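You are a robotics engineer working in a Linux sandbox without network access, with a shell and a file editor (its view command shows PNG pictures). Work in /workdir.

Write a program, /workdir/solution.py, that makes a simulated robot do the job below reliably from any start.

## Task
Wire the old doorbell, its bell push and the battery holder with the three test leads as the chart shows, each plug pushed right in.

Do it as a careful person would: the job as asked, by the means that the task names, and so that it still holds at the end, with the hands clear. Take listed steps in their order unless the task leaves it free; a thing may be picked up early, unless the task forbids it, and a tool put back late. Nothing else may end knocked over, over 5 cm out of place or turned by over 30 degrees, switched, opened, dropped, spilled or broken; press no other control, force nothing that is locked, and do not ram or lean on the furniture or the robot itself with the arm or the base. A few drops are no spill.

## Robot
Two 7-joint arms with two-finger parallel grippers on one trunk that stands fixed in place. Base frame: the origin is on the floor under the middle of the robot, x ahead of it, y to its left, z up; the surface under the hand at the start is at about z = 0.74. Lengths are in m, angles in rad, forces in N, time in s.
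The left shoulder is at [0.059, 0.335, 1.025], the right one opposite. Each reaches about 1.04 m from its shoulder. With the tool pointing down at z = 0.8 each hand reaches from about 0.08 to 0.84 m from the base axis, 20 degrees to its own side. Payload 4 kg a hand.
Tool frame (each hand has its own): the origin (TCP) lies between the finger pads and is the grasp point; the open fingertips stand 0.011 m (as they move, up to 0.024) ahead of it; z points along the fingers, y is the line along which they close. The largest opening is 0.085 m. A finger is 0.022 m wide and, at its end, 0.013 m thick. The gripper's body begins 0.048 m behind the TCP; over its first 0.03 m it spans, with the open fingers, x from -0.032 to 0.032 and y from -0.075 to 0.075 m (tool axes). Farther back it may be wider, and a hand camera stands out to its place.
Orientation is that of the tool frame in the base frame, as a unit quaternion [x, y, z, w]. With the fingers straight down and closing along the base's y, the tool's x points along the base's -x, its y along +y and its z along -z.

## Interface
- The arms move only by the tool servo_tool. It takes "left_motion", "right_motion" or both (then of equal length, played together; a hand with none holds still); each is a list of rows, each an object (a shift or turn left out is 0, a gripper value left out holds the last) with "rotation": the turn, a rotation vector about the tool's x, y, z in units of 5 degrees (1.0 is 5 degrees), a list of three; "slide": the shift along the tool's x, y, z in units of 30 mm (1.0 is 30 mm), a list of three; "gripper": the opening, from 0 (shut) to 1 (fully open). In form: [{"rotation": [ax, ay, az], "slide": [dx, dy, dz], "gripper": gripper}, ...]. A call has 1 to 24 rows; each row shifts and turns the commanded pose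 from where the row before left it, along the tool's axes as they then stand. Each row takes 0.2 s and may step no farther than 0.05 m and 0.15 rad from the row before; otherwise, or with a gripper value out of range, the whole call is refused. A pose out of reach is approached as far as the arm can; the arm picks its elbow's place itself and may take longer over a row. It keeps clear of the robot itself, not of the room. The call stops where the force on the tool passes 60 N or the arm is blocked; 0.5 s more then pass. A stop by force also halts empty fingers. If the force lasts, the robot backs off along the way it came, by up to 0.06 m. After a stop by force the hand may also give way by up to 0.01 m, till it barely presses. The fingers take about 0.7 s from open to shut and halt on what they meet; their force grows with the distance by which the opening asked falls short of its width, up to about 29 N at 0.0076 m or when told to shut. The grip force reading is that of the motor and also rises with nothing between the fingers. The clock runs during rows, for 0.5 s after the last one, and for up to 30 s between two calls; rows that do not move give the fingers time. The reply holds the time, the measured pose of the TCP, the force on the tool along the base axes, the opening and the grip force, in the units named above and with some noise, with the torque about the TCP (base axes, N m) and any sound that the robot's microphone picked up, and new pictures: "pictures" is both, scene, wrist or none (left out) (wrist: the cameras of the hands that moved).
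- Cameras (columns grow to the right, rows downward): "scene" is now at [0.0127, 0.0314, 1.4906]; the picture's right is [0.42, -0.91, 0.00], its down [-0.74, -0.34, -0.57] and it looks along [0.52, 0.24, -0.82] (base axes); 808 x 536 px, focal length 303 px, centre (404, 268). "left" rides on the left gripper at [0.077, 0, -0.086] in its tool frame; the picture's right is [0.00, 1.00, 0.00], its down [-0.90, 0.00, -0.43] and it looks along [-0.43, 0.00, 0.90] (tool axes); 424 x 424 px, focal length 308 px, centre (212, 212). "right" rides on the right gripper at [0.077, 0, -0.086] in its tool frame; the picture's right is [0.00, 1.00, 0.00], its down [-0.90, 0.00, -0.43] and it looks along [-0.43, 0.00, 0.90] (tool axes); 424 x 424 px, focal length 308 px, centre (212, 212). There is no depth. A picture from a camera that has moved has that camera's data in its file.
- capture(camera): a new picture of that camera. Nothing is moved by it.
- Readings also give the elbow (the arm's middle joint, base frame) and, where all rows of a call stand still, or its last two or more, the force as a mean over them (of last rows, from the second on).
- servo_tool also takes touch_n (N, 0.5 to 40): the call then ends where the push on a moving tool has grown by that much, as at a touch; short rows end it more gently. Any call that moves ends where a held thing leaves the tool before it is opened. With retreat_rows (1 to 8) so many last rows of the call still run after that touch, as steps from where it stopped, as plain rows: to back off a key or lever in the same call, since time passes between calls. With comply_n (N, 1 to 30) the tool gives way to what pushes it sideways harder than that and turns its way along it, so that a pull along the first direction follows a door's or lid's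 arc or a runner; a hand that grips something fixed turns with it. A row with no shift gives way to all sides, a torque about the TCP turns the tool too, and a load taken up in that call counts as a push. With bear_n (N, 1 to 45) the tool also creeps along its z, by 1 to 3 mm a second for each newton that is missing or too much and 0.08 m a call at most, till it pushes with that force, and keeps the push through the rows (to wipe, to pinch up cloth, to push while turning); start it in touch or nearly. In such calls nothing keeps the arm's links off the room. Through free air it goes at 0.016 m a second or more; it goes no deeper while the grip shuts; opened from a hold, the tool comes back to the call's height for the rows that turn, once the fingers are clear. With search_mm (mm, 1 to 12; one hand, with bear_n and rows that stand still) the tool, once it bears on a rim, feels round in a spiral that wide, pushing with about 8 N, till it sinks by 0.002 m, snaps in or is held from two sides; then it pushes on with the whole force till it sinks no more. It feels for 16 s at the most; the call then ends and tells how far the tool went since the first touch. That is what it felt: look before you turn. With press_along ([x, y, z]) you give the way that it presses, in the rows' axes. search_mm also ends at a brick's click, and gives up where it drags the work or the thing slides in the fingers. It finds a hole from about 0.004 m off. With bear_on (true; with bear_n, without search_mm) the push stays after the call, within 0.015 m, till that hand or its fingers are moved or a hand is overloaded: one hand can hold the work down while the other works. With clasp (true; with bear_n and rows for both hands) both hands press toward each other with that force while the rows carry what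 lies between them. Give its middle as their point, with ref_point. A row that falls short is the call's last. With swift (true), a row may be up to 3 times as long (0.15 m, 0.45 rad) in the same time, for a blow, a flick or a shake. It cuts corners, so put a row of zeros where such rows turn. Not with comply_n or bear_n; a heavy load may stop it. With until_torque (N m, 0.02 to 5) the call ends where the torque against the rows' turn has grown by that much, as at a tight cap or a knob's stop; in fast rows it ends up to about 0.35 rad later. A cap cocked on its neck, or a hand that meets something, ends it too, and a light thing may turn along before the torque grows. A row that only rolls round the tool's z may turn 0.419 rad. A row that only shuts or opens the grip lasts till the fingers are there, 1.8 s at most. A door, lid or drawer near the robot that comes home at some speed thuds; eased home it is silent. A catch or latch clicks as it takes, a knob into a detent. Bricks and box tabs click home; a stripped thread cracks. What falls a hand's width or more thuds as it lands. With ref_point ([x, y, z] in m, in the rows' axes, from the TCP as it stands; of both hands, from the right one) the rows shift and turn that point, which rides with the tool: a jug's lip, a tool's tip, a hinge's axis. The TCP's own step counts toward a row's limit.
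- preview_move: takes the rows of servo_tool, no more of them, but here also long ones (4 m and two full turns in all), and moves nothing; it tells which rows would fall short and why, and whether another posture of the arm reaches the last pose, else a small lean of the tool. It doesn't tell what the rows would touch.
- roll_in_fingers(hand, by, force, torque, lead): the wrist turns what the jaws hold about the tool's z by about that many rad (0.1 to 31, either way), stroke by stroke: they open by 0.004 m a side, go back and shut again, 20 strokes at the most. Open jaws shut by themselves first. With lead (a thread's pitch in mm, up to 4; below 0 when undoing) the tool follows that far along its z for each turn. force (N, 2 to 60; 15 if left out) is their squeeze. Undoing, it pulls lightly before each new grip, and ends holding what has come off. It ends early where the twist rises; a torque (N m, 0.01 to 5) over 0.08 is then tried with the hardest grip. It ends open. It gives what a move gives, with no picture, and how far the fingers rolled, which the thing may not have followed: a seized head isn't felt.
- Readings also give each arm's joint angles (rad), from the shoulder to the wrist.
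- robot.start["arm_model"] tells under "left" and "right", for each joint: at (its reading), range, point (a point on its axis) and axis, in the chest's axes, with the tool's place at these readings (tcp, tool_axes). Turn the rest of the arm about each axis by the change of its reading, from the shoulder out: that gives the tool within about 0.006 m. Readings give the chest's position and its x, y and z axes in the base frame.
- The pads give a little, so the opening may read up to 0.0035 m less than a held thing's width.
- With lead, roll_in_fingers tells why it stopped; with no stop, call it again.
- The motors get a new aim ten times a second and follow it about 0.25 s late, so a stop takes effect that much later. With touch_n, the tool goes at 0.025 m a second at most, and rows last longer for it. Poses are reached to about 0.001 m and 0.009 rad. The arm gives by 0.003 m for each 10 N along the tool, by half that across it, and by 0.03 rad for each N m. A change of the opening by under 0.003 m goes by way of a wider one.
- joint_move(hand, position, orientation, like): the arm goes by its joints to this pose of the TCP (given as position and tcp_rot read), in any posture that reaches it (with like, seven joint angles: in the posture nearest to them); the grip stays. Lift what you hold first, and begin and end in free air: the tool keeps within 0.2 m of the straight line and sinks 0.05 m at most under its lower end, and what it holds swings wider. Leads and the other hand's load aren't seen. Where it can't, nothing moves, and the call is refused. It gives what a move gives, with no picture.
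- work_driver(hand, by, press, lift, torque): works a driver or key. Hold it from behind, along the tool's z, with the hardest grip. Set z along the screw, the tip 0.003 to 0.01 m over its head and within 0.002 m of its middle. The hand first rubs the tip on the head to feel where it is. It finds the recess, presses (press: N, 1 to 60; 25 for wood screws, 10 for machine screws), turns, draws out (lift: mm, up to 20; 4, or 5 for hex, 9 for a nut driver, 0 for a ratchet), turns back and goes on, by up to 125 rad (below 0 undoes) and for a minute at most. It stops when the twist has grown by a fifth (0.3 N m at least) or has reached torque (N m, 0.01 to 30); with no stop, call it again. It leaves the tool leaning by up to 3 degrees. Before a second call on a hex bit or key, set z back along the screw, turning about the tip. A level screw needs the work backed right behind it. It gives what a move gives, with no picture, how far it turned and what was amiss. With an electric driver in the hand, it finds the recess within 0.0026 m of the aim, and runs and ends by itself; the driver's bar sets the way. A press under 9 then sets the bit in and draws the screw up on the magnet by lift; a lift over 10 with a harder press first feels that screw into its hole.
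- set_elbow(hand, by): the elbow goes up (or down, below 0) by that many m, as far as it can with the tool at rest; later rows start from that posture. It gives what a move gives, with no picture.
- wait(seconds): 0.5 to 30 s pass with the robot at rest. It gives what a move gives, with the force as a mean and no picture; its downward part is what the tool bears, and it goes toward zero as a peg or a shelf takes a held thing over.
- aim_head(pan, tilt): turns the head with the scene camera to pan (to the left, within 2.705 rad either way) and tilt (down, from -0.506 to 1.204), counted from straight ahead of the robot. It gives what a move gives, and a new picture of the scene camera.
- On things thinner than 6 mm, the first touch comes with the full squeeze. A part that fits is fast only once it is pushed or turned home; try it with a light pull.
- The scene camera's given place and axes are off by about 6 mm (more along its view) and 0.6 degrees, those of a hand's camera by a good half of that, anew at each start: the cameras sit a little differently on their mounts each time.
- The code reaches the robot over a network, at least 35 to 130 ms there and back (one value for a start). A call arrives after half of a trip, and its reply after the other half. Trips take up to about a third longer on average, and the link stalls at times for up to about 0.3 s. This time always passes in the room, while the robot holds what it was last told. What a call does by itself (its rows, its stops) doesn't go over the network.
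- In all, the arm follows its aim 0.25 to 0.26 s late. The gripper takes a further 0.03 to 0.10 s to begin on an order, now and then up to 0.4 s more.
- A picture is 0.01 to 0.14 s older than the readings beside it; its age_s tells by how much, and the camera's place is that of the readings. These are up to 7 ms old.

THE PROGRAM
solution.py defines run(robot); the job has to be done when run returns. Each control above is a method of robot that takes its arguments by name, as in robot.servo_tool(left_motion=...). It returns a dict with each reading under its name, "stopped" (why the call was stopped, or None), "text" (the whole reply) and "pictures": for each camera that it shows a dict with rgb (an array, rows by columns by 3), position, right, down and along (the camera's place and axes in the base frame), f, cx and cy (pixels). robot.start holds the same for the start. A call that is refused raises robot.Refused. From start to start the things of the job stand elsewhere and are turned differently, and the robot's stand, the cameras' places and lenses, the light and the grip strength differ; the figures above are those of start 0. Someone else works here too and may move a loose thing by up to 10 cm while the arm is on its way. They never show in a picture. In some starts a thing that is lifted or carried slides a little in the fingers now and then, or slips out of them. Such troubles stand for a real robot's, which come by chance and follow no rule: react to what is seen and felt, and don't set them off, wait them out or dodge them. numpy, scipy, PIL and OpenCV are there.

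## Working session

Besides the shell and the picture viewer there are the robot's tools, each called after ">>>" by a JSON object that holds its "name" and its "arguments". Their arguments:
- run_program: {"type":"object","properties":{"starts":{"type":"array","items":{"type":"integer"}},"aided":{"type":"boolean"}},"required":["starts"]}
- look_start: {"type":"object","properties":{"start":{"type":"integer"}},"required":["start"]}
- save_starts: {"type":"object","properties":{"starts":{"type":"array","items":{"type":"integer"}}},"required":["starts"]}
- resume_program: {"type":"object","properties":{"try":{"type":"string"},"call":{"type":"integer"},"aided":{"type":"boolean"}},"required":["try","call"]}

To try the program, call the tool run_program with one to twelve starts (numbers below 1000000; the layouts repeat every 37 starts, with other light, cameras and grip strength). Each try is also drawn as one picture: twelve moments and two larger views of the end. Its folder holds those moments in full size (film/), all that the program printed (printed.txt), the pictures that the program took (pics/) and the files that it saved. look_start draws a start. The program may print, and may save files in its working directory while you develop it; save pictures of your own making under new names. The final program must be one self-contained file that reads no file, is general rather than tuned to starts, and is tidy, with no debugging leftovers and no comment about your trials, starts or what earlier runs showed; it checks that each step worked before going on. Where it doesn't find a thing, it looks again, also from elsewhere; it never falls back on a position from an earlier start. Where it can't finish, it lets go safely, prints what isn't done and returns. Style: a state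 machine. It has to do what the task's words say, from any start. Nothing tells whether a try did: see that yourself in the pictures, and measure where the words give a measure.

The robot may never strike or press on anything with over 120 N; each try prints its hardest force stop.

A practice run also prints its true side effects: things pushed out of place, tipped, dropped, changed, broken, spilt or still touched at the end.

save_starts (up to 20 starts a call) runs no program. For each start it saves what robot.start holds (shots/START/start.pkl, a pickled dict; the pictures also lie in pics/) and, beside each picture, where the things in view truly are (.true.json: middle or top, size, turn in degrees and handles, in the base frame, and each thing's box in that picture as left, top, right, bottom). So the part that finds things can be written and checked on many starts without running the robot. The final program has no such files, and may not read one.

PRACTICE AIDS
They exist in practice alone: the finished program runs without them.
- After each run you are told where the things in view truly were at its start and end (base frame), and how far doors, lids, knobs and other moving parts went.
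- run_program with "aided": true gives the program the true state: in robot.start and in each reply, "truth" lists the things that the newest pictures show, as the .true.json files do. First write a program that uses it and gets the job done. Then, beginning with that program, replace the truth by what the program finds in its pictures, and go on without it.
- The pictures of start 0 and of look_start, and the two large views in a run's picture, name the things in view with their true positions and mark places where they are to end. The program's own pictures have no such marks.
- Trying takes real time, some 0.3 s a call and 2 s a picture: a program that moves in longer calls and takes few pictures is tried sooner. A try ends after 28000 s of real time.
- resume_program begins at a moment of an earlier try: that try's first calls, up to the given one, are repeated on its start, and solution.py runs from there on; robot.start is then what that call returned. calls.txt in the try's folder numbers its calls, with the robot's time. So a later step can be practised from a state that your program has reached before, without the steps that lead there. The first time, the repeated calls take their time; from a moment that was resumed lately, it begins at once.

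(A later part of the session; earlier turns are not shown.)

```bash
cd /workdir && cat dev/parts/50_job.py
```

```text
# ---------------------------------------------------------------- the job

MAX_ERRANDS = 60
MAX_SEATINGS, MAX_TUGS, MAX_PUSHES = 14, 7, 4        # for each socket
ARM_STIFFNESS = 4000         # N per m, on the stiff side
# Where the pin is tried, in turn, from where its socket is thought to be: (left, up) in mm.
FEELERS = np.array([(0, 0), (0, 1.6), (0, -1.6), (1.3, 0.5), (-1.3, 0.5),
                    (0, 3.4), (0, -3.4)]) / 1000
# Where the two hands hover to see the table, in turn:
# (beyond the devices' fronts, left of the middle, half the distance between the hands).
STATIONS = ((-0.14, 0, 0.19), (-0.25, 0, 0.30), (-0.07, 0.1, 0.18), (-0.07, -0.1, 0.18))


class State(Enum):
    LIMBER = auto()
    FIND_DEVICES = auto()
    CALIBRATE = auto()
    SURVEY = auto()
    CHOOSE = auto()
    LOOK = auto()
    GRIP = auto()
    CARRY = auto()
    ALIGN = auto()
    ENTER = auto()
    DRAW_BACK = auto()
    PUSH = auto()
    RELEASE = auto()
    SET_DOWN = auto()
    LET_GO = auto()
    TUG = auto()
    WITHDRAW = auto()
    INSPECT = auto()
    REGRIP = auto()
    FINISH = auto()
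    END = auto()


class Job:
    """The state machine: each state's method does one step, checks it and names the next."""

    def __init__(self, robot):
        self.arms = Arms(robot)
        self.board = self.bench = None
        self.errand = None           # what a hand is about
        self.target = None           # the plug to be drawn out by its cable
        self.hold = None             # how the plug sits in that hand
        self.misses = 0
        self.tries = Counter()       # by (what, socket)
        self.hindered = []           # plugs that could not be gripped as they lay
        self.not_home = set()        # sockets whose plug has yet to snap home

    def run(self):
        state = State.LIMBER
        while state is not State.END:
            try:
                state = getattr(self, state.name.lower())()
            except self.arms.robot.Refused as refusal:
                print(f"A call was refused in the step {state.name}: {refusal}")
                state = self.after_refusal(state)
        seated = self.bench.seated if self.bench else ()
        missing = [TERMINALS[k] for k in range(6) if k not in seated or k in self.not_home]
        print("No plug right in at: " + ", ".join(missing) if missing
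              else "All six plugs are right in.")

    def attempt(self, what, k, limit):
        """Count an attempt, unless there have been too many."""
        self.tries[what, k] += 1
        log("  attempt", what, k, self.tries[what, k])
        return self.tries[what, k] <= limit

    def report(self, trouble):
        print(f"The {self.errand.plug.colour} plug for {TERMINALS[self.errand.k]} {trouble}.")

    def after_refusal(self, state):
        """Put down what is held, then begin anew from a look at the table, or give up."""
        for hand in self.arms.hands:
            hand.aim_here()
        if state is State.FINISH or not self.attempt("refusal", None, 8):
            return State.END
        if self.hold is not None:
            supported = state in (State.SET_DOWN, State.PUSH, State.RELEASE)
            return State.LET_GO if supported else State.SET_DOWN
        return State.WITHDRAW if self.bench and self.tries["refusal", None] < 6 else State.FINISH

    def limber(self):
        """Bring a cramped arm back into the easy posture, well above the devices."""
        for hand in self.arms.hands:
            for height in (0.23, 0.32):
                if hand.cramped:
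                    self.arms.rise(TABLE_Z + height)
                    self.arms.limber(hand)
        return State.SURVEY if self.bench else State.FIND_DEVICES

    # -- finding the devices

    def find_devices(self):
        """Look over the table, from more places if need be, for three pairs of sockets."""
        pairs = []
        for x, y in ((0.51, 0.0), (0.47, 0.07), (0.47, -0.07), (0.56, 0.0)):
            self.arms.travel({hand: [Pose(np.array([x, y + hand.side * 0.16, 0.95]), 0.0, 0.45)]
                              for hand in self.arms.hands}, settle=1)
            for hand in self.arms.hands:
                pairs += socket_pairs(View(self.arms.picture(hand)))
            middles = device_row(pairs)
            if middles is not None:
                across = unit(middles[0] - middles[2])
                self.board = Board(np.array([middle + side * across * SOCKET_SPACING / 2
                                             for middle in middles for side in (1, -1)]))
                return State.CALIBRATE
        print("The sockets of the three devices were not found.")
        return State.FINISH

    def sight_sockets(self, hand, swing):
        """Show one hand's camera its four nearest sockets from several sides."""
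        board, other, sightings = self.board, self.arms.other(hand), []
        own = (0, 1, 2, 3) if hand.side > 0 else (5, 4, 3, 2)
        for seen, yaw, tilt, distance in ((own[:2], 45, 25, 0.18), (own[:2], 5, 40, 0.16),
                                          (own, 0, 10, 0.26), (own[2:], -22, 25, 0.18)):
            pose = looking_at(board.sockets[list(seen)].mean(0),
                              board.yaw + hand.side * np.radians(yaw + swing),
                              np.radians(tilt), distance)
            self.arms.travel({hand: [pose], other: [other.rest]}, settle=3)
            picture = self.arms.picture(hand)
            for k in seen:
                pixel = ring_pixel(View(picture), board.sockets[k], 0.022)
                if pixel is not None:
                    sightings.append((hand.name, picture, k, pixel))
            if len(seen) == 4:
                hand.table_colour = np.median(picture["rgb"][:150].reshape(-1, 3), axis=0)
        self.arms.move(hand, hand.aim.shifted(UP * 0.04))
        return sightings

    def calibrate(self):
        """Fit the sockets and the cameras' mounts; look from more sides till the fit is sound."""
        sightings = []
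        for swing in (0, 12, -8):
            for hand in self.arms.hands:
                sightings += self.sight_sockets(hand, swing)
            if len(sightings) < 14:
                continue
            sockets, mounts, errors = adjust(sightings, self.board.sockets)
            log("calibration", sockets[[0, 5]], (sockets[:, 2] * 1000).round(1), len(errors), errors.max())
            good = Counter((name, k) for (name, _, k, _), error in zip(sightings, errors)
                           if error < 1.0)
            if len(good) == 8 and min(good.values()) >= 2:
                self.board = Board(sockets)
                self.bench = Bench(self.board, self.arms.hands)
                for hand in self.arms.hands:
                    hand.mount = mounts[hand.name]
                return State.LIMBER
        print("The sockets could not be measured.")
        return State.FIND_DEVICES if self.attempt("calibrate", None, 1) else State.FINISH

    # -- finding the plugs

    def views_from(self, station):
        ahead, middle, apart = station
        self.arms.travel({hand: [Pose(self.board.place(ahead, middle + hand.side * apart, 0.27),
                                      self.board.yaw + hand.side * 0.1)]
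                          for hand in self.arms.hands}, settle=2,
                         opening=dict.fromkeys(self.arms.hands, FULL_OPENING))
        return [self.arms.view(hand) for hand in self.arms.hands]

    def survey(self):
        """Find the loose plugs; where one is missing, look again from elsewhere."""
        bench = self.bench
        wanted = Counter(CHART[k] for k in range(6) if k not in bench.seated)
        if not wanted:
            return State.INSPECT
        bench.views, found = [], {}
        for station in STATIONS:
            bench.views += map(bench.table_view, self.views_from(station))
            for colour, count in wanted.items():
                if len(found.get(colour, ())) < count:
                    plugs = loose_plugs(bench.views, colour, self.board, bench.loose)
                    found[colour] = plugs[:count]
            if all(len(found[colour]) == count for colour, count in wanted.items()):
                break
        bench.loose = sum(found.values(), [])
        log("survey", bench.loose)
        log("joints", [h.joints for h in self.arms.hands])
        return State.CHOOSE

    # -- choosing what to do next

    def take_on(self, errands):
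        """Make the first of the errands that an arm can follow the present one."""
        self.errand = next((errand for errand in errands[:6]
                            if self.arms.in_reach(errand.hand, self.bench.path(errand))), None)
        return self.errand is not None

    def take_on_parking(self, plug, k):
        return any(self.take_on(self.bench.errands(plug, k, spot))
                   for spot in islice(self.bench.parking_spots(plug, k), 3))

    def is_hindered(self, plug):
        return any(np.linalg.norm(plug.centre - other.centre) < 0.012 for other in self.hindered)

    def is_caught(self, plug):
        return self.is_hindered(plug) or self.bench.trapped(plug.colour, plug.centre)

    def choose(self):
        """Pick the next plug, and whether to plug it in, move it aside or draw it out."""
        bench = self.bench
        if not self.attempt("errand", None, MAX_ERRANDS):
            return State.FINISH
        options = []
        for plug, k in sum(map(bench.next_plugs, COLOURS), []):
            errands = bench.errands(plug, k)
            awkward = self.is_caught(plug) or not errands
            rank = bench.rank(plug, k) + 1.7 * awkward + 0.5 * self.tries["seat", k]
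            options.append((rank, k, plug, errands))
        log("options", [(round(o[0], 2), o[1], len(o[3])) for o in sorted(options, key=lambda o: o[:2])])
        for _, k, plug, errands in sorted(options, key=lambda option: option[:2]):
            for other, j in bench.in_the_way(plug.colour):
                if self.attempt("clear", j, 3):
                    self.target = other
                    return State.LOOK if self.take_on_parking(other, j) else State.TUG
            self.target = plug
            tug_first = self.is_caught(plug) and self.tries["tug", k] <= self.tries["seat", k]
            if tug_first and self.attempt("tug", k, MAX_TUGS):
                return State.TUG
            if self.take_on(errands) and self.attempt("seat", k, MAX_SEATINGS):
                return State.LOOK
            if self.attempt("park", k, 3) and self.take_on_parking(plug, k):
                return State.LOOK
            if self.attempt("tug", k, MAX_TUGS):
                return State.TUG
        return State.INSPECT

    # -- picking a plug up

    def look(self):
        """Measure the plug from close by, and place the pads clear of other leads."""
        errand, hand, bench = self.errand, self.errand.hand, self.bench
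        log("errand", errand.plug, errand.k, hand.name, np.degrees(errand.tilt), errand.shift, errand.spot)
        other, views = self.arms.other(hand), []
        for stage in range(2):
            self.arms.travel({hand: [errand.looks[stage]], other: [other.rest]}, settle=2,
                             opening={hand: LOOK_OPENING})
            views.append(bench.table_view(self.arms.view(hand)))
            plug = fit_flat(views, errand.plug)
            if plug.match < 0.6 or np.linalg.norm(plug.centre - errand.plug.centre) > 0.012:
                log("look failed", plug)
                return State.WITHDRAW
            errand.plug = replace(plug, axes=frame(plug.yaw, errand.plug.pitch))
        centre = self.board.on_table(errand.plug.centre)
        errand.plug = settle_plug(views + bench.views[:2], replace(errand.plug, centre=centre))
        self.errand, hindrance = bench.best_grip(errand, views + bench.views)
        log("look", errand.plug, "hindrance", hindrance, self.errand.shift, self.errand.lift, self.errand.covered)
        if hindrance == np.inf or (hindrance > 120 and not self.is_hindered(errand.plug)):
            self.hindered.append(errand.plug)
            return State.WITHDRAW
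        return State.GRIP

    def come_down(self, hand, approach, grip, opening):
        """Lower the open fingers to a grip; gives by how much they stay short of it."""
        self.arms.move(hand, approach, step=0.015, opening=opening, settle=1)
        self.arms.home_in(hand, approach, lambda: approach.position - hand.position, 0.0013)
        if self.arms.move(hand, grip.shifted(-grip.axes[:, 2] * 0.016), step=0.005, touch_n=3.0):
            self.arms.move(hand, grip, step=0.002, touch_n=3.0)
        return (grip.position - hand.position) @ grip.axes[:, 2]

    def grip(self):
        """Shut the fingers on the plug's body; their opening tells whether they have it."""
        errand, hand = self.errand, self.errand.hand
        short = self.come_down(hand, errand.approach, errand.grip, GRIP_OPENING)
        if short + errand.lift < 0.009:
            self.arms.grip(hand, 0.0)
        log("gripped", short * 1000, hand.opening)
        if not self.holding():
            self.hindered.append(errand.plug)
            return State.LET_GO
        self.take_hold()
        return State.CARRY

    def take_hold(self):
        self.hold = Hold.of(self.errand.plug, self.errand.hand)
        self.misses, self.arms.snapped = 0, False

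    def holding(self):
        return abs(self.errand.hand.opening - BODY_WIDTH) < 0.0015

    def carry(self):
        """Take the plug to its socket or spot; a pull on the lead ends the move."""
        errand, hand = self.errand, self.errand.hand
        arrived = self.arms.move(hand, *self.bench.route(errand, self.hold, hand.aim),
                                 step=0.02, touch_n=8.0)
        log("carried", arrived, hand.force, hand.opening)
        self.hindered.clear()
        if not self.holding():
            self.report("has slipped out of the fingers")
            return State.LET_GO
        return State.ALIGN if arrived and errand.spot is None else State.SET_DOWN

    # -- plugging it in

    def tip_place(self):
        """Where the held pin's tip is from its socket: (into it, to the left, up)."""
        tip, k = self.hold.plug(self.errand.hand).along(TIP_AHEAD), self.errand.k
        return (tip - self.board.sockets[k]) @ frame(self.board.socket_yaw(k))

    def align(self):
        """See whether the plug has slid in the fingers, and set its pin before the hole."""
        hand, k = self.errand.hand, self.errand.k
        if self.misses == len(FEELERS) or self.hold.has_slid(self.arms.view(hand), hand):
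            self.report("sits askew in the fingers and is set down to be gripped anew")
            self.arms.move(hand, hand.aim.shifted(-heading(hand.aim.yaw) * 0.02))
            return State.SET_DOWN
        axes, offset = frame(self.board.socket_yaw(k)), np.r_[0, FEELERS[self.misses]]
        far, near = (self.bench.at_socket(self.hold, k, depth).shifted(axes @ offset)
                     for depth in (-0.01, -0.004))
        self.arms.move(hand, far, near, step=0.005, settle=1)
        self.arms.home_in(hand, near, lambda: axes @ (offset - self.tip_place() * [0, 1, 1]),
                          0.0006)
        log("aligned", self.tip_place() * 1000)
        return State.ENTER

    def enter(self):
        """Feel the pin into the hole."""
        hand, k = self.errand.hand, self.errand.k
        inward = heading(self.board.socket_yaw(k))
        self.arms.slide(hand, inward * (0.012 - self.tip_place()[0]), 14, touch_n=10.0)
        log("entered", self.tip_place() * 1000, hand.force)
        return State.PUSH if self.holding() and self.tip_place()[0] > 0.0035 else State.DRAW_BACK

    def draw_back(self):
        """The pin has missed the hole: take it off the socket for another try."""
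        self.report("has missed the hole")
        self.misses += 1
        inward = heading(self.board.socket_yaw(self.errand.k))
        self.arms.slide(self.errand.hand, -inward * (self.tip_place()[0] + 0.012), 4, settle=1)
        return State.ALIGN if self.holding() else State.LET_GO

    def press(self, distance):
        """Press the plug inward, giving way to what acts on it sideways; gives the push in N."""
        hand, inward = self.errand.hand, heading(self.board.socket_yaw(self.errand.k))
        sideways = hand.force - inward * (hand.force @ inward)
        self.arms.slide(hand, inward * distance + sideways / ARM_STIFFNESS,
                        2 + int(distance / 0.0013), settle=2)
        log("pushed", self.tip_place() * 1000, hand.force, int(self.arms.snapped))
        return -hand.force @ inward

    def push(self):
        """Push on till the plug snaps, and from there up to its stop."""
        to_go = max(PIN_LENGTH + 0.0045 - self.tip_place()[0], 0.004)
        for _ in range(7):
            force = self.press(min(to_go, 0.013))
            if self.arms.snapped or force > 28 or not self.holding():
                break
            to_go = max(to_go - 0.013, 0.0025)
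        if self.arms.snapped:
            self.press(0.0015)
        return State.RELEASE if self.tip_place()[0] > 0.009 else State.DRAW_BACK

    def gap_of(self, k, views):
        """How far the plug stands out of socket k in these views; None if there is none."""
        home = self.bench.home_plug(k)
        plug = fit_along(views, home)
        gap = (home.centre - plug.centre) @ home.axes[:, 0]
        log("seat", k, gap * 1000, plug.match)
        return gap if plug.match > 0.65 else None

    def release(self):
        """Take the push off, let go, and see that the plug sits right in."""
        hand, k = self.errand.hand, self.errand.k
        inward = heading(self.board.socket_yaw(k))
        self.arms.slide(hand, hand.position - hand.aim.position + inward * 0.001, 2, settle=1)
        self.arms.grip(hand, GRIP_OPENING + 0.004)
        self.hold = None
        clear = hand.aim.shifted(-hand.aim.axes[:, 2] * 0.025)
        self.arms.move(hand, clear, clear.shifted(UP * 0.04), step=0.015, settle=2)
        if self.arms.snapped:
            self.not_home.discard(k)
        else:
            self.not_home.add(k)
        return self.judge(k, [self.arms.view(hand)], State.WITHDRAW)

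    def judge(self, k, views, otherwise):
        """Note whether socket k has its plug; one that is not home is gripped anew and pushed."""
        gap = self.gap_of(k, views)
        if gap is None:
            self.bench.seated.discard(k)
            return otherwise
        self.bench.seated.add(k)
        if gap > 0.002:
            self.not_home.add(k)
        if k not in self.not_home or not self.attempt("push", k, MAX_PUSHES):
            return otherwise
        home = self.bench.home_plug(k)
        plug = replace(home, centre=home.along(-gap))
        self.errand = min((Errand(plug, k, hand, TILTS[2], -0.002) for hand in self.arms.hands),
                          key=lambda errand: errand.hand.stretch(errand.grip))
        return State.REGRIP

    def regrip(self):
        """Take hold of a plug that is not right in."""
        self.report("is not home yet and is pushed again")
        errand, hand = self.errand, self.errand.hand
        other = self.arms.other(hand)
        self.arms.rise(self.board.table_z + 0.17)
        self.arms.move(other, other.rest)
        self.arms.move(hand, errand.looks[0])
        if self.come_down(hand, errand.approach, errand.grip, GRIP_OPENING + 0.003) < 0.006:
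            self.arms.grip(hand, 0.0)
        if not self.holding():
            return State.LET_GO
        self.take_hold()
        return State.PUSH

    # -- moving a plug to a better place

    def set_down(self):
        """Lower the held plug till it touches the table, clear of the devices."""
        hand, board = self.errand.hand, self.board
        ahead, left, height = board.local(self.hold.plug(hand).centre)
        spot = board.place(min(ahead, -0.085), left, BODY_WIDTH / 2)
        low = self.hold.pose_for(spot, hand.yaw)
        self.arms.move(hand, low.shifted(UP * (height - BODY_WIDTH / 2)), step=0.01, touch_n=8.0)
        self.arms.move(hand, low, step=0.003, touch_n=3.0)
        return State.LET_GO

    def let_go(self):
        self.hold = None
        self.arms.grip(self.errand.hand, GRIP_OPENING + 0.004)
        return State.WITHDRAW

    def tug(self):
        """Draw a plug that cannot be gripped into the open, by its cable."""
        plug, bench = self.target, self.bench
        views = bench.views[:2] + [bench.table_view(view)
                                   for view in self.views_from((-0.27, 0.0, 0.2))]
        for hand, grip, end in bench.tugs(plug, views)[:6]:
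            approach, other = grip.shifted(UP * 0.045), self.arms.other(hand)
            high = grip.shifted(UP * 0.13)
            if not self.arms.in_reach(hand, [high, grip, end]):
                continue
            self.arms.travel({hand: [high], other: [other.rest]}, opening={hand: TUG_OPENING})
            self.come_down(hand, approach, grip, TUG_OPENING)
            self.arms.grip(hand, 0.0)
            log("tug", plug, hand.name, grip.position, np.degrees(grip.yaw), end.position, hand.opening)
            if 0.001 < hand.opening < 0.0065:
                self.arms.move(hand, hand.aim.shifted(UP * 0.003), end, step=0.01, touch_n=7.0)
            self.arms.grip(hand, TUG_OPENING)
            break
        return State.WITHDRAW

    def withdraw(self):
        """Lift the empty hands clear, before the table is looked over anew."""
        self.arms.rise(self.board.table_z + 0.15)
        return State.LIMBER

    # -- the end

    def inspect(self):
        """Look at each device from close by: are its plugs right in?"""
        bench, board = self.bench, self.board
        if not self.attempt("inspect", None, 6):
            return State.FINISH
        for hand, sockets in ((self.arms.left, (0, 1)), (self.arms.left, (2, 3)),
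                              (self.arms.right, (4, 5))):
            other = self.arms.other(hand)
            middle = np.mean([bench.home_plug(k).centre for k in sockets], axis=0)
            self.arms.rise(board.table_z + 0.15)
            self.arms.travel({hand: [looking_at(middle, board.yaw, TILTS[0], 0.2)],
                              other: [other.rest]}, opening={hand: FULL_OPENING}, settle=2)
            views = [self.arms.view(hand)]
            for k in sockets:
                if self.judge(k, views, None):
                    return State.REGRIP
        return State.FINISH if len(bench.seated) == 6 else State.WITHDRAW

    def finish(self):
        """Take both hands clear of the work."""
        self.arms.rise(TABLE_Z + 0.15)
        self.arms.travel({hand: [hand.rest] for hand in self.arms.hands})
        return State.END


def run(robot):
    Job(robot).run()
```

```bash
cd /workdir && cat dev/parts/00_head.py dev/parts/10_view.py dev/parts/30_plugs.py
```

```text
"""Wire the doorbell test circuit: three leads, six banana plugs, six sockets.

The hand cameras find the sockets and are calibrated on them. Then one plug at
a time is found, gripped from above, measured in the fingers and pushed in until
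it snaps home. `Job` at the end of the file is the state machine.
"""
from collections import Counter
from copy import copy
from dataclasses import dataclass, replace
from enum import Enum, auto
from itertools import combinations, islice, product

import cv2
import numpy as np
from scipy import ndimage
from scipy.optimize import least_squares, minimize
from scipy.spatial.transform import Rotation

# Sizes of the things, in m.
TABLE_Z = 0.74
SOCKET_HEIGHT = 0.036
SOCKET_SPACING = 0.054
RING_RADII = (0.0025, 0.0045, 0.0075)    # hole, inner and outer edge of the brass
DEVICE_SIZE = (0.075, 0.100, 0.063)      # depth, width, height
BODY_LENGTH, BODY_WIDTH, BODY_ROUNDING = 0.030, 0.014, 0.0013
PIN_LENGTH, BOOT_LENGTH, BOOT_RADII = 0.0185, 0.010, (0.0044, 0.003)
CABLE_RADIUS = 0.0022
LEAD_REACH = {"red": 0.33, "blue": 0.33, "yellow": 0.64}    # from a socket to the other plug
FULL_OPENING = 0.085
TABLE_DEPTH = 0.29                       # from the devices' fronts to the near edge

COLOURS = ("red", "blue", "yellow")
TERMINALS = ("bell push A", "bell push B", "battery +", "battery -", "bell C", "bell D")
# The chart: the colour of the lead at each of the terminals above.
CHART = ("yellow", "red", "red", "blue", "blue", "yellow")

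UP = np.array([0.0, 0.0, 1.0])


# ---------------------------------------------------------------- geometry

def heading(yaw):
    return np.array([np.cos(yaw), np.sin(yaw), 0.0])


def bearing(vector):
    return np.arctan2(vector[1], vector[0])


def unit(vector):
    return vector / (np.linalg.norm(vector) + 1e-12)


def wrap(angle):
    return (angle + np.pi) % (2 * np.pi) - np.pi


def frame(yaw, pitch=0.0, roll=0.0):
    """Axes with x at this yaw, raised by pitch, and rolled about x."""
    return Rotation.from_euler("ZYX", [yaw, -pitch, roll]).as_matrix()


def grid(*axes):
    """All points with these coordinates, as rows."""
    return np.array(list(product(*axes)), float)


def outline_distance(pixels, corners):
    """Signed distance of pixels from the convex hull of corners; below 0 inside."""
    start = corners[cv2.convexHull(corners.astype(np.float32), returnPoints=False).ravel()]
    edge = np.roll(start, -1, axis=0) - start
    dx, dy = pixels[:, :1] - start[:, 0], pixels[:, 1:] - start[:, 1]
    along = np.clip((dx * edge[:, 0] + dy * edge[:, 1]) / ((edge ** 2).sum(1) + 1e-12), 0, 1)
    distance = np.sqrt(((dx - along * edge[:, 0]) ** 2 + (dy - along * edge[:, 1]) ** 2).min(1))
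    inside = (edge[:, 0] * dy - edge[:, 1] * dx >= 0).all(1)
    return np.where(inside, -distance, distance)


@dataclass
class Box:
    """A box from corner `low` to corner `high`, in the given origin and axes."""
    origin: np.ndarray
    axes: np.ndarray
    low: tuple
    high: tuple

    def points(self, step=1.0):
        ticks = [np.linspace(a, b, 2 + int(abs(b - a) / step)) for a, b in zip(self.low, self.high)]
        return self.origin + np.stack(np.meshgrid(*ticks), -1).reshape(-1, 3) @ self.axes.T

    def distance(self, points):
        """Signed distance of the points from the box; below 0 inside."""
        local = (points - self.origin) @ self.axes
        out = np.maximum(np.minimum(self.low, self.high) - local,
                         local - np.maximum(self.low, self.high))
        return np.linalg.norm(np.maximum(out, 0), axis=-1) + np.minimum(out.max(-1), 0)


@dataclass
class Pose:
    """A pose of the tool. At yaw 0 its camera looks ahead; tilt swings the tips forward."""
    position: np.ndarray
    yaw: float = 0.0
    tilt: float = 0.0

    @property
    def axes(self):
        return frame(self.yaw, self.tilt) * [-1, 1, -1]

    def shifted(self, by):
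        return replace(self, position=self.position + by)


def tip_reach(opening):
    """How far the fingertips stand ahead of the TCP at this opening."""
    return np.sqrt(0.0575 ** 2 - (opening / 2 - 0.0055) ** 2) - 0.0335


def finger_boxes(position, axes, opening):
    tip, half = tip_reach(opening), opening / 2
    return [Box(position, axes, (-0.011, side * half, tip - 0.0375),
                (0.011, side * (half + 0.0135), tip)) for side in (1, -1)]


def hand_boxes(pose, opening):
    """Fingers, knuckles, links, palm and camera."""
    tip, half = tip_reach(opening), opening / 2
    parts = [((-0.014, -half - 0.022, tip - 0.048), (0.014, half + 0.022, tip - 0.038)),
             ((-0.018, -half - 0.036, tip - 0.070), (0.018, half + 0.036, tip - 0.046)),
             ((-0.020, -0.068, -0.085), (0.020, 0.068, -0.050)),
             ((-0.037, -0.043, -0.140), (0.037, 0.043, -0.060)),
             ((0.060, -0.020, -0.115), (0.100, 0.020, -0.075))]
    return (finger_boxes(pose.position, pose.axes, opening)
            + [Box(pose.position, pose.axes, low, high) for low, high in parts])


# ---------------------------------------------------------------- pictures

class View:
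    """A picture with its camera; `mount` corrects the camera's place and turn."""

    def __init__(self, picture, mount=np.zeros(6)):
        self.picture = picture
        self.rgb = picture["rgb"]
        self.focal = picture["f"]
        self.centre = np.array([picture["cx"], picture["cy"]]) - 0.5
        left, _, right = np.linalg.svd(
            np.array([picture["right"], picture["down"], picture["along"]]).T)
        given = left @ right
        self.position = picture["position"] + given @ mount[:3]
        self.axes = given @ Rotation.from_rotvec(mount[3:]).as_matrix()

    def depth(self, points):
        return (points - self.position) @ self.axes[:, 2]

    def project(self, points):
        local = (points - self.position) @ self.axes
        return local[..., :2] / np.maximum(local[..., 2:], 1e-3) * self.focal + self.centre

    def on_level(self, pixels, z):
        """Where the rays through the pixels come down to the height z."""
        flat = (np.asarray(pixels) - self.centre) / self.focal
        rays = np.concatenate([flat, np.ones_like(flat[..., :1])], -1) @ self.axes.T
        return self.position + rays * (z - self.position[2]) / np.minimum(rays[..., 2:], -1e-3)

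    def sample(self, image, points, outside=0.0):
        """The image's values at the points (an array of rows, or a grid of them)."""
        pixels = np.moveaxis(self.project(points)[..., ::-1], -1, 0)
        if image.ndim == 2:
            return ndimage.map_coordinates(image, pixels, order=1, cval=outside)
        return np.stack([ndimage.map_coordinates(image[..., k], pixels, order=1, cval=outside)
                         for k in range(image.shape[2])], -1)

    def covered(self, shapes, margin=0):
        """Mask of the pixels covered by convex shapes, each given by its corners."""
        mask = np.zeros(self.rgb.shape[:2], np.uint8)
        for corners in shapes:
            if self.depth(corners).min() > 0.01:
                hull = cv2.convexHull(np.round(self.project(corners)).astype(np.int32))
                cv2.fillConvexPoly(mask, hull, 1)
        return cv2.dilate(mask, np.ones((2 * margin + 1,) * 2, np.uint8)) > 0


def ramp(value, low, high):
    return np.clip((value - low) / (high - low), 0, 1)


class ColourView(View):
    """A view split into the leads' colours, judged against the table's colour."""

    def __init__(self, picture, mount, table_colour, fingers):
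        super().__init__(picture, mount)
        self.relative = (self.rgb.astype(np.float32) + 4) / (table_colour + 4).astype(np.float32)
        smooth = cv2.GaussianBlur(self.relative, (0, 0), 0.6)
        reddish = np.log(smooth[..., 0] / smooth[..., 1])
        bluish = np.log(smooth[..., 2] / smooth[..., 1])
        lit = ramp(smooth.max(2), 0.22, 0.34)
        self.masks = {
            "red": ramp(reddish + 0.8 * np.minimum(bluish, 0.1), 0.25, 0.6) * lit,
            "blue": ramp(0.7 * bluish - 0.45 * reddish, 0.27, 0.48) * lit,
            "yellow": ramp(-bluish - 1.2 * np.maximum(reddish - 0.15, 0), 0.3, 0.68) * lit}
        self.hidden = self.covered([box.points() for box in fingers], 2) | (lit < 0.5)
        self.others = {colour: ndimage.binary_dilation(
            sum(mask for name, mask in self.masks.items() if name != colour) > 0.4)
            for colour in COLOURS}

    def trusted(self, colour):
        """Weight of each pixel as evidence for or against this colour."""
        return 1.0 - (self.others[colour] | self.hidden)

    def without(self, boxes):
        """This view with what the boxes cover taken as unseen."""
        view, cover = copy(self), self.covered([box.points() for box in boxes], 1)
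        view.hidden = self.hidden | cover
        view.masks = {colour: mask * ~cover for colour, mask in self.masks.items()}
        return view

# ---------------------------------------------------------------- plugs

BODY_CORE = grid(*[(-size / 2 + BODY_ROUNDING, size / 2 - BODY_ROUNDING)
                   for size in (BODY_LENGTH, BODY_WIDTH, BODY_WIDTH)])
BOOT = np.array([(-BODY_LENGTH / 2 - back, radius * np.cos(angle), radius * np.sin(angle))
                 for back, radius in zip((0, BOOT_LENGTH), BOOT_RADII)
                 for angle in np.arange(12) * np.pi / 6])
TIP_AHEAD = BODY_LENGTH / 2 + PIN_LENGTH
BOOT_BEHIND = BODY_LENGTH / 2 + BOOT_LENGTH


@dataclass(eq=False)
class Plug:
    """A plug: the middle of its body, and its axes with x along the pin."""
    colour: str
    centre: np.ndarray
    axes: np.ndarray
    match: float = 0.0

    @property
    def yaw(self):
        return bearing(self.axes[:, 0])

    @property
    def pitch(self):
        return np.arcsin(np.clip(self.axes[2, 0], -1, 1))

    def along(self, distance):
        return self.centre + self.axes[:, 0] * distance

    def box(self, behind=BOOT_BEHIND, ahead=BODY_LENGTH / 2):
        half = BODY_WIDTH / 2
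        return Box(self.centre, self.axes, (-behind, -half, -half), (ahead, half, half))

    def distance_in(self, view, pixels):
        """Signed distance of the pixels from the plug's outline in the view."""
        scale = view.focal / max(view.depth(self.centre), 0.02)
        body, boot = (outline_distance(pixels, view.project(self.centre + shape @ self.axes.T))
                      for shape in (BODY_CORE, BOOT))
        return np.minimum(body - BODY_ROUNDING * scale, boot)


class Patch:
    """The pixels round a plug in one view, to compare outlines with."""

    def __init__(self, view, plug, radius=0.034):
        self.view = view
        self.scale = view.focal / max(view.depth(plug.centre), 0.02)
        height, width = view.rgb.shape[:2]
        stride = 1 + int(self.scale / 1800)
        ticks = np.arange(-int(radius * self.scale), int(radius * self.scale) + 1, stride)
        offsets = np.stack(np.meshgrid(ticks, ticks), -1).reshape(-1, 2)
        offsets = offsets[np.linalg.norm(offsets, axis=1) <= ticks[-1]]
        pixels = np.round(view.project(plug.along(-0.004))).astype(int) + offsets
        u, v = np.clip(pixels, 0, [width - 1, height - 1]).T
        self.pixels = pixels.astype(float)
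        self.seen = view.masks[plug.colour][v, u]
        self.weight = view.trusted(plug.colour)[v, u] * (u == pixels[:, 0]) * (v == pixels[:, 1])

    def misfit(self, plug, blur=0.0):
        """Per pixel: drawn less seen colour, where colour runs `blur` pixels over the outline."""
        distance = plug.distance_in(self.view, self.pixels) - blur
        drawn = 0.5 - 0.5 * np.tanh(distance / 1.2)
        return (drawn - self.seen) * self.weight

    def agreement(self, plug, blur):
        """(match of the outline from 0 to 1, share of the plug that is in sight)."""
        distance = plug.distance_in(self.view, self.pixels) - blur
        inside, rim = distance < 0, (distance > 0) & (distance < 0.004 * self.scale)
        visible = (self.weight * inside).sum()
        filled = (self.seen * self.weight * inside).sum()
        spilt = (self.seen * self.weight * rim).sum()
        return filled / (visible + spilt + 1), visible / (inside.sum() + 1)


def overall_match(patches, plug, blur=0.4):
    match, visible = np.array([patch.agreement(plug, blur) for patch in patches]).T
    return float(match @ visible / (visible.sum() + 1e-6) * ramp(visible.max(), 0.2, 0.5))


def fit_plug(views, guess, build, spread, blur=0.15):
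    """Fit a plug's outline to the views. build(values) makes the plug from its free values;
    these start at 0 and are expected within `spread`, as the colour's run is within `blur`."""
    patches = [Patch(view, guess) for view in views]
    spread = np.array([*spread, blur])

    def residuals(scaled):
        *values, run = scaled * spread
        plug = build(np.array(values))
        return np.concatenate([patch.misfit(plug, run) for patch in patches] + [scaled])

    def jacobian(scaled):
        base = residuals(scaled)
        return np.stack([(residuals(scaled + step) - base) / 0.004
                         for step in 0.004 * np.eye(len(scaled))], 1)

    *values, run = spread * least_squares(residuals, np.zeros(len(spread)), jacobian,
                                          ftol=1e-4, max_nfev=25).x
    plug = build(np.array(values))
    plug.match = overall_match(patches, plug, np.clip(run, -0.5, 1.0))
    return plug


def fit_flat(views, guess):
    """Fit place and yaw of a plug, keeping its height."""
    def build(v):
        return Plug(guess.colour, guess.centre + [v[0], v[1], 0], frame(guess.yaw + v[2]))
    return fit_plug(views, guess, build, (0.01, 0.01, 0.5))


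def fit_free(views, guess):
    """Fit the whole pose of a plug; that takes two views."""
    def build(v):
        return Plug(guess.colour, guess.centre + v[:3],
                    frame(guess.yaw + v[3], guess.pitch + v[4], v[5]))
    return fit_plug(views, guess, build, (0.01, 0.01, 0.003, 0.5, 0.06, 0.1), blur=0.5)


def fit_along(views, home):
    """Fit how far a plug stands out of its socket; `home` is its pose when right in."""
    def build(v):
        return replace(start, centre=start.centre + start.axes @ [v[0], v[1], v[2]])
    trials = [replace(home, centre=home.along(-gap)) for gap in (0.0, 0.006, 0.012, 0.018)]
    start = max(trials, key=lambda trial: match_in(views, trial))
    return fit_plug(views, start, build, (0.005, 0.0002, 0.0001))


def match_in(views, plug):
    return overall_match([Patch(view, plug) for view in views], plug)


def plug_guesses(view, colour, board):
    """Where the colour is as thick as a plug in this view, as plugs flat on the table."""
    mask = view.masks[colour] > 0.5
    bridged = mask | (ndimage.binary_closing(mask, iterations=4) & (view.trusted(colour) < 0.5))
    thickness = ndimage.distance_transform_edt(bridged)
    pixels = np.argwhere(thickness > 2)[:, ::-1]
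    places = view.on_level(pixels, board.table_z + BODY_WIDTH / 2)
    radii = thickness[pixels[:, 1], pixels[:, 0]] * view.depth(places) / view.focal
    ahead, left, _ = board.local(places).T
    keep = (radii > 0.0042) & (ahead < 0.085) & (ahead > -0.36) & (np.abs(left) < 0.55)
    places, radii, guesses = places[keep], radii[keep], []
    while len(places) and len(guesses) < 5:
        group = np.linalg.norm(places - places[radii.argmax()], axis=1) < 0.02
        middle = places[group & (radii > 0.75 * radii.max())].mean(0)
        places, radii = places[~group], radii[~group]
        turned = [Plug(colour, middle, frame(yaw)) for yaw in np.radians(np.arange(0, 180, 15))]
        patch = Patch(view, turned[0])
        guesses.append(min(turned, key=lambda trial: np.sum(patch.misfit(trial) ** 2)))
    return guesses


def tail_share(views, plug):
    """How much more of its colour lies behind the plug, at the cable, than at the pin."""
    def coloured(distance):
        points = plug.centre + grid(distance, np.arange(-2, 3) * 0.002, [0.0]) @ plug.axes.T
        return np.mean([view.sample(view.masks[plug.colour], points).mean() for view in views])
    reach = np.array([0.024, 0.028, 0.032])
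    return coloured(-reach) - coloured(reach)


def settle_plug(views, guess):
    """The best fit near a guess: flat on the table, or resting on something."""
    flat = fit_flat(views, guess)
    if len(views) < 2:
        return flat
    raised = [replace(flat, centre=view.on_level(view.project(guess.centre), guess.centre[2] + up))
              for view in views[:2] for up in (0.003, 0.008, 0.014)]
    free = fit_free(views, max([flat] + raised, key=lambda trial: match_in(views, trial)))
    is_raised = free.centre[2] > flat.centre[2] + 0.0018 and free.match > flat.match + 0.02
    return free if is_raised else flat


def oriented(views, view, guess):
    """The plug near a guess made in one view, with its pin at the right end; or None."""
    patch, ends = Patch(view, guess), []
    for turn in (0, np.pi):
        trials = [Plug(guess.colour, guess.along(shift), frame(guess.yaw + turn))
                  for shift in np.arange(-3, 4) * 0.003]
        ends.append(fit_flat([view], min(trials, key=lambda t: np.sum(patch.misfit(t) ** 2))))
    if max(end.match for end in ends) < 0.5:
        return None
    return max((fit_flat(views, end) for end in ends),
               key=lambda end: end.match + 0.4 * tail_share(views, end))


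def loose_plugs(views, colour, board, known):
    """The plugs of a colour that lie on the table, best first; `known` are those last seen."""
    found = []

    def is_found(guess):
        return any(np.linalg.norm(plug.centre - guess.centre) < 0.012 for plug in found)

    for plug in known:
        if plug.colour == colour and match_in(views, plug) > 0.4:
            again = fit_flat(views, replace(plug, centre=board.on_table(plug.centre)))
            if again.match > 0.6 and np.linalg.norm(again.centre - plug.centre) < 0.004:
                found.append(again)
    for view in views:
        for guess in plug_guesses(view, colour, board):
            plug = None if is_found(guess) else oriented(views, view, guess)
            if plug is not None:
                plug = plug if plug.match > 0.82 else settle_plug(views, plug)
                found += [plug] * (plug.match > 0.58)
    kept = []
    for plug in sorted(found, key=lambda plug: -plug.match):
        if all(np.linalg.norm(plug.centre - other.centre) > 0.0135 for other in kept):
            kept.append(plug)
    return kept


# ---------------------------------------------------------------- cables

def lies_over(views, upper, lower):
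    """By how many crossings the lead of colour `upper` seems to lie over the other."""
    votes = 0
    for view in views:
        masks = [view.masks[colour] > 0.4 for colour in (upper, lower)]
        pieces = [ndimage.label(mask, np.ones((3, 3)))[0] for mask in masks]
        near = [ndimage.binary_dilation(mask, iterations=3) for mask in masks]
        contacts, count = ndimage.label(ndimage.binary_dilation(near[0] & near[1], iterations=2))
        for contact in range(1, count + 1):
            top, bottom = (np.count_nonzero(np.bincount(piece[contacts == contact])[1:] > 5)
                           for piece in pieces)
            votes += np.sign(bottom - top) * (top > 0 and bottom > 0)
    return votes / len(views)


def trace_cable(views, plug, table_z, step=0.006, count=30):
    """Follow the cable from the plug's boot: its points, and how well each one is seen."""
    images = [np.where(view.trusted(plug.colour) > 0.5,
                       cv2.GaussianBlur(view.masks[plug.colour], (0, 0), 1.2), 0.3)
              for view in views]
    choices = grid(np.radians(np.arange(-30, 31, 7.5)), (-0.002, -0.001, 0, 0.001, 0.002))
    paths = np.r_[plug.along(-BOOT_BEHIND), 1.0][None, None]
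    yaws, scores = np.array([plug.yaw + np.pi]), np.zeros(1)
    for _ in range(count):
        parent, choice = np.divmod(np.arange(len(paths) * len(choices)), len(choices))
        turn, rise = choices[choice].T
        yaws = yaws[parent] + turn
        points = paths[parent, -1, :3] + np.c_[step * np.cos(yaws), step * np.sin(yaws), rise]
        points[:, 2] = np.maximum(points[:, 2], table_z + CABLE_RADIUS)
        seen = np.mean([view.sample(image, points, 0.3) for view, image in zip(views, images)], 0)
        scores = scores[parent] + seen - 0.5 * turn ** 2 - (points[:, 2] - table_z)
        order = np.argsort(-scores)
        _, first = np.unique(np.round(points[order] / 0.001), axis=0, return_index=True)
        best = order[np.sort(first)[:120]]
        paths = np.concatenate([paths[parent[best]], np.c_[points, seen][best, None]], 1)
        yaws, scores = yaws[best], scores[best]
    return paths[0, :, :3], paths[0, :, 3]


class Clutter:
    """Where other leads may be in space, next to a part of one that is to be gripped."""

    def __init__(self, views, colour, own_box):
        self.views, self.images = views, []
        for view in views:
            own = view.masks[colour] * ~view.covered([own_box.points()], 2)
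            rest = sum(mask for name, mask in view.masks.items() if name != colour)
            self.images.append(np.float32(np.where(view.hidden, 2.0, np.minimum(own + rest, 1))))

    def volume_in(self, box, step=0.002):
        """Cubic mm of the box that are coloured in every view, of two or more, that shows them."""
        points = box.points(step)
        values = np.array([view.sample(image, points, 2.0)
                           for view, image in zip(self.views, self.images)])
        filled = (values.min(0) > 0.4) & ((values < 1.01).sum(0) >= 2)
        return filled.mean() * np.abs(np.prod(np.subtract(box.high, box.low))) * 1e9
```

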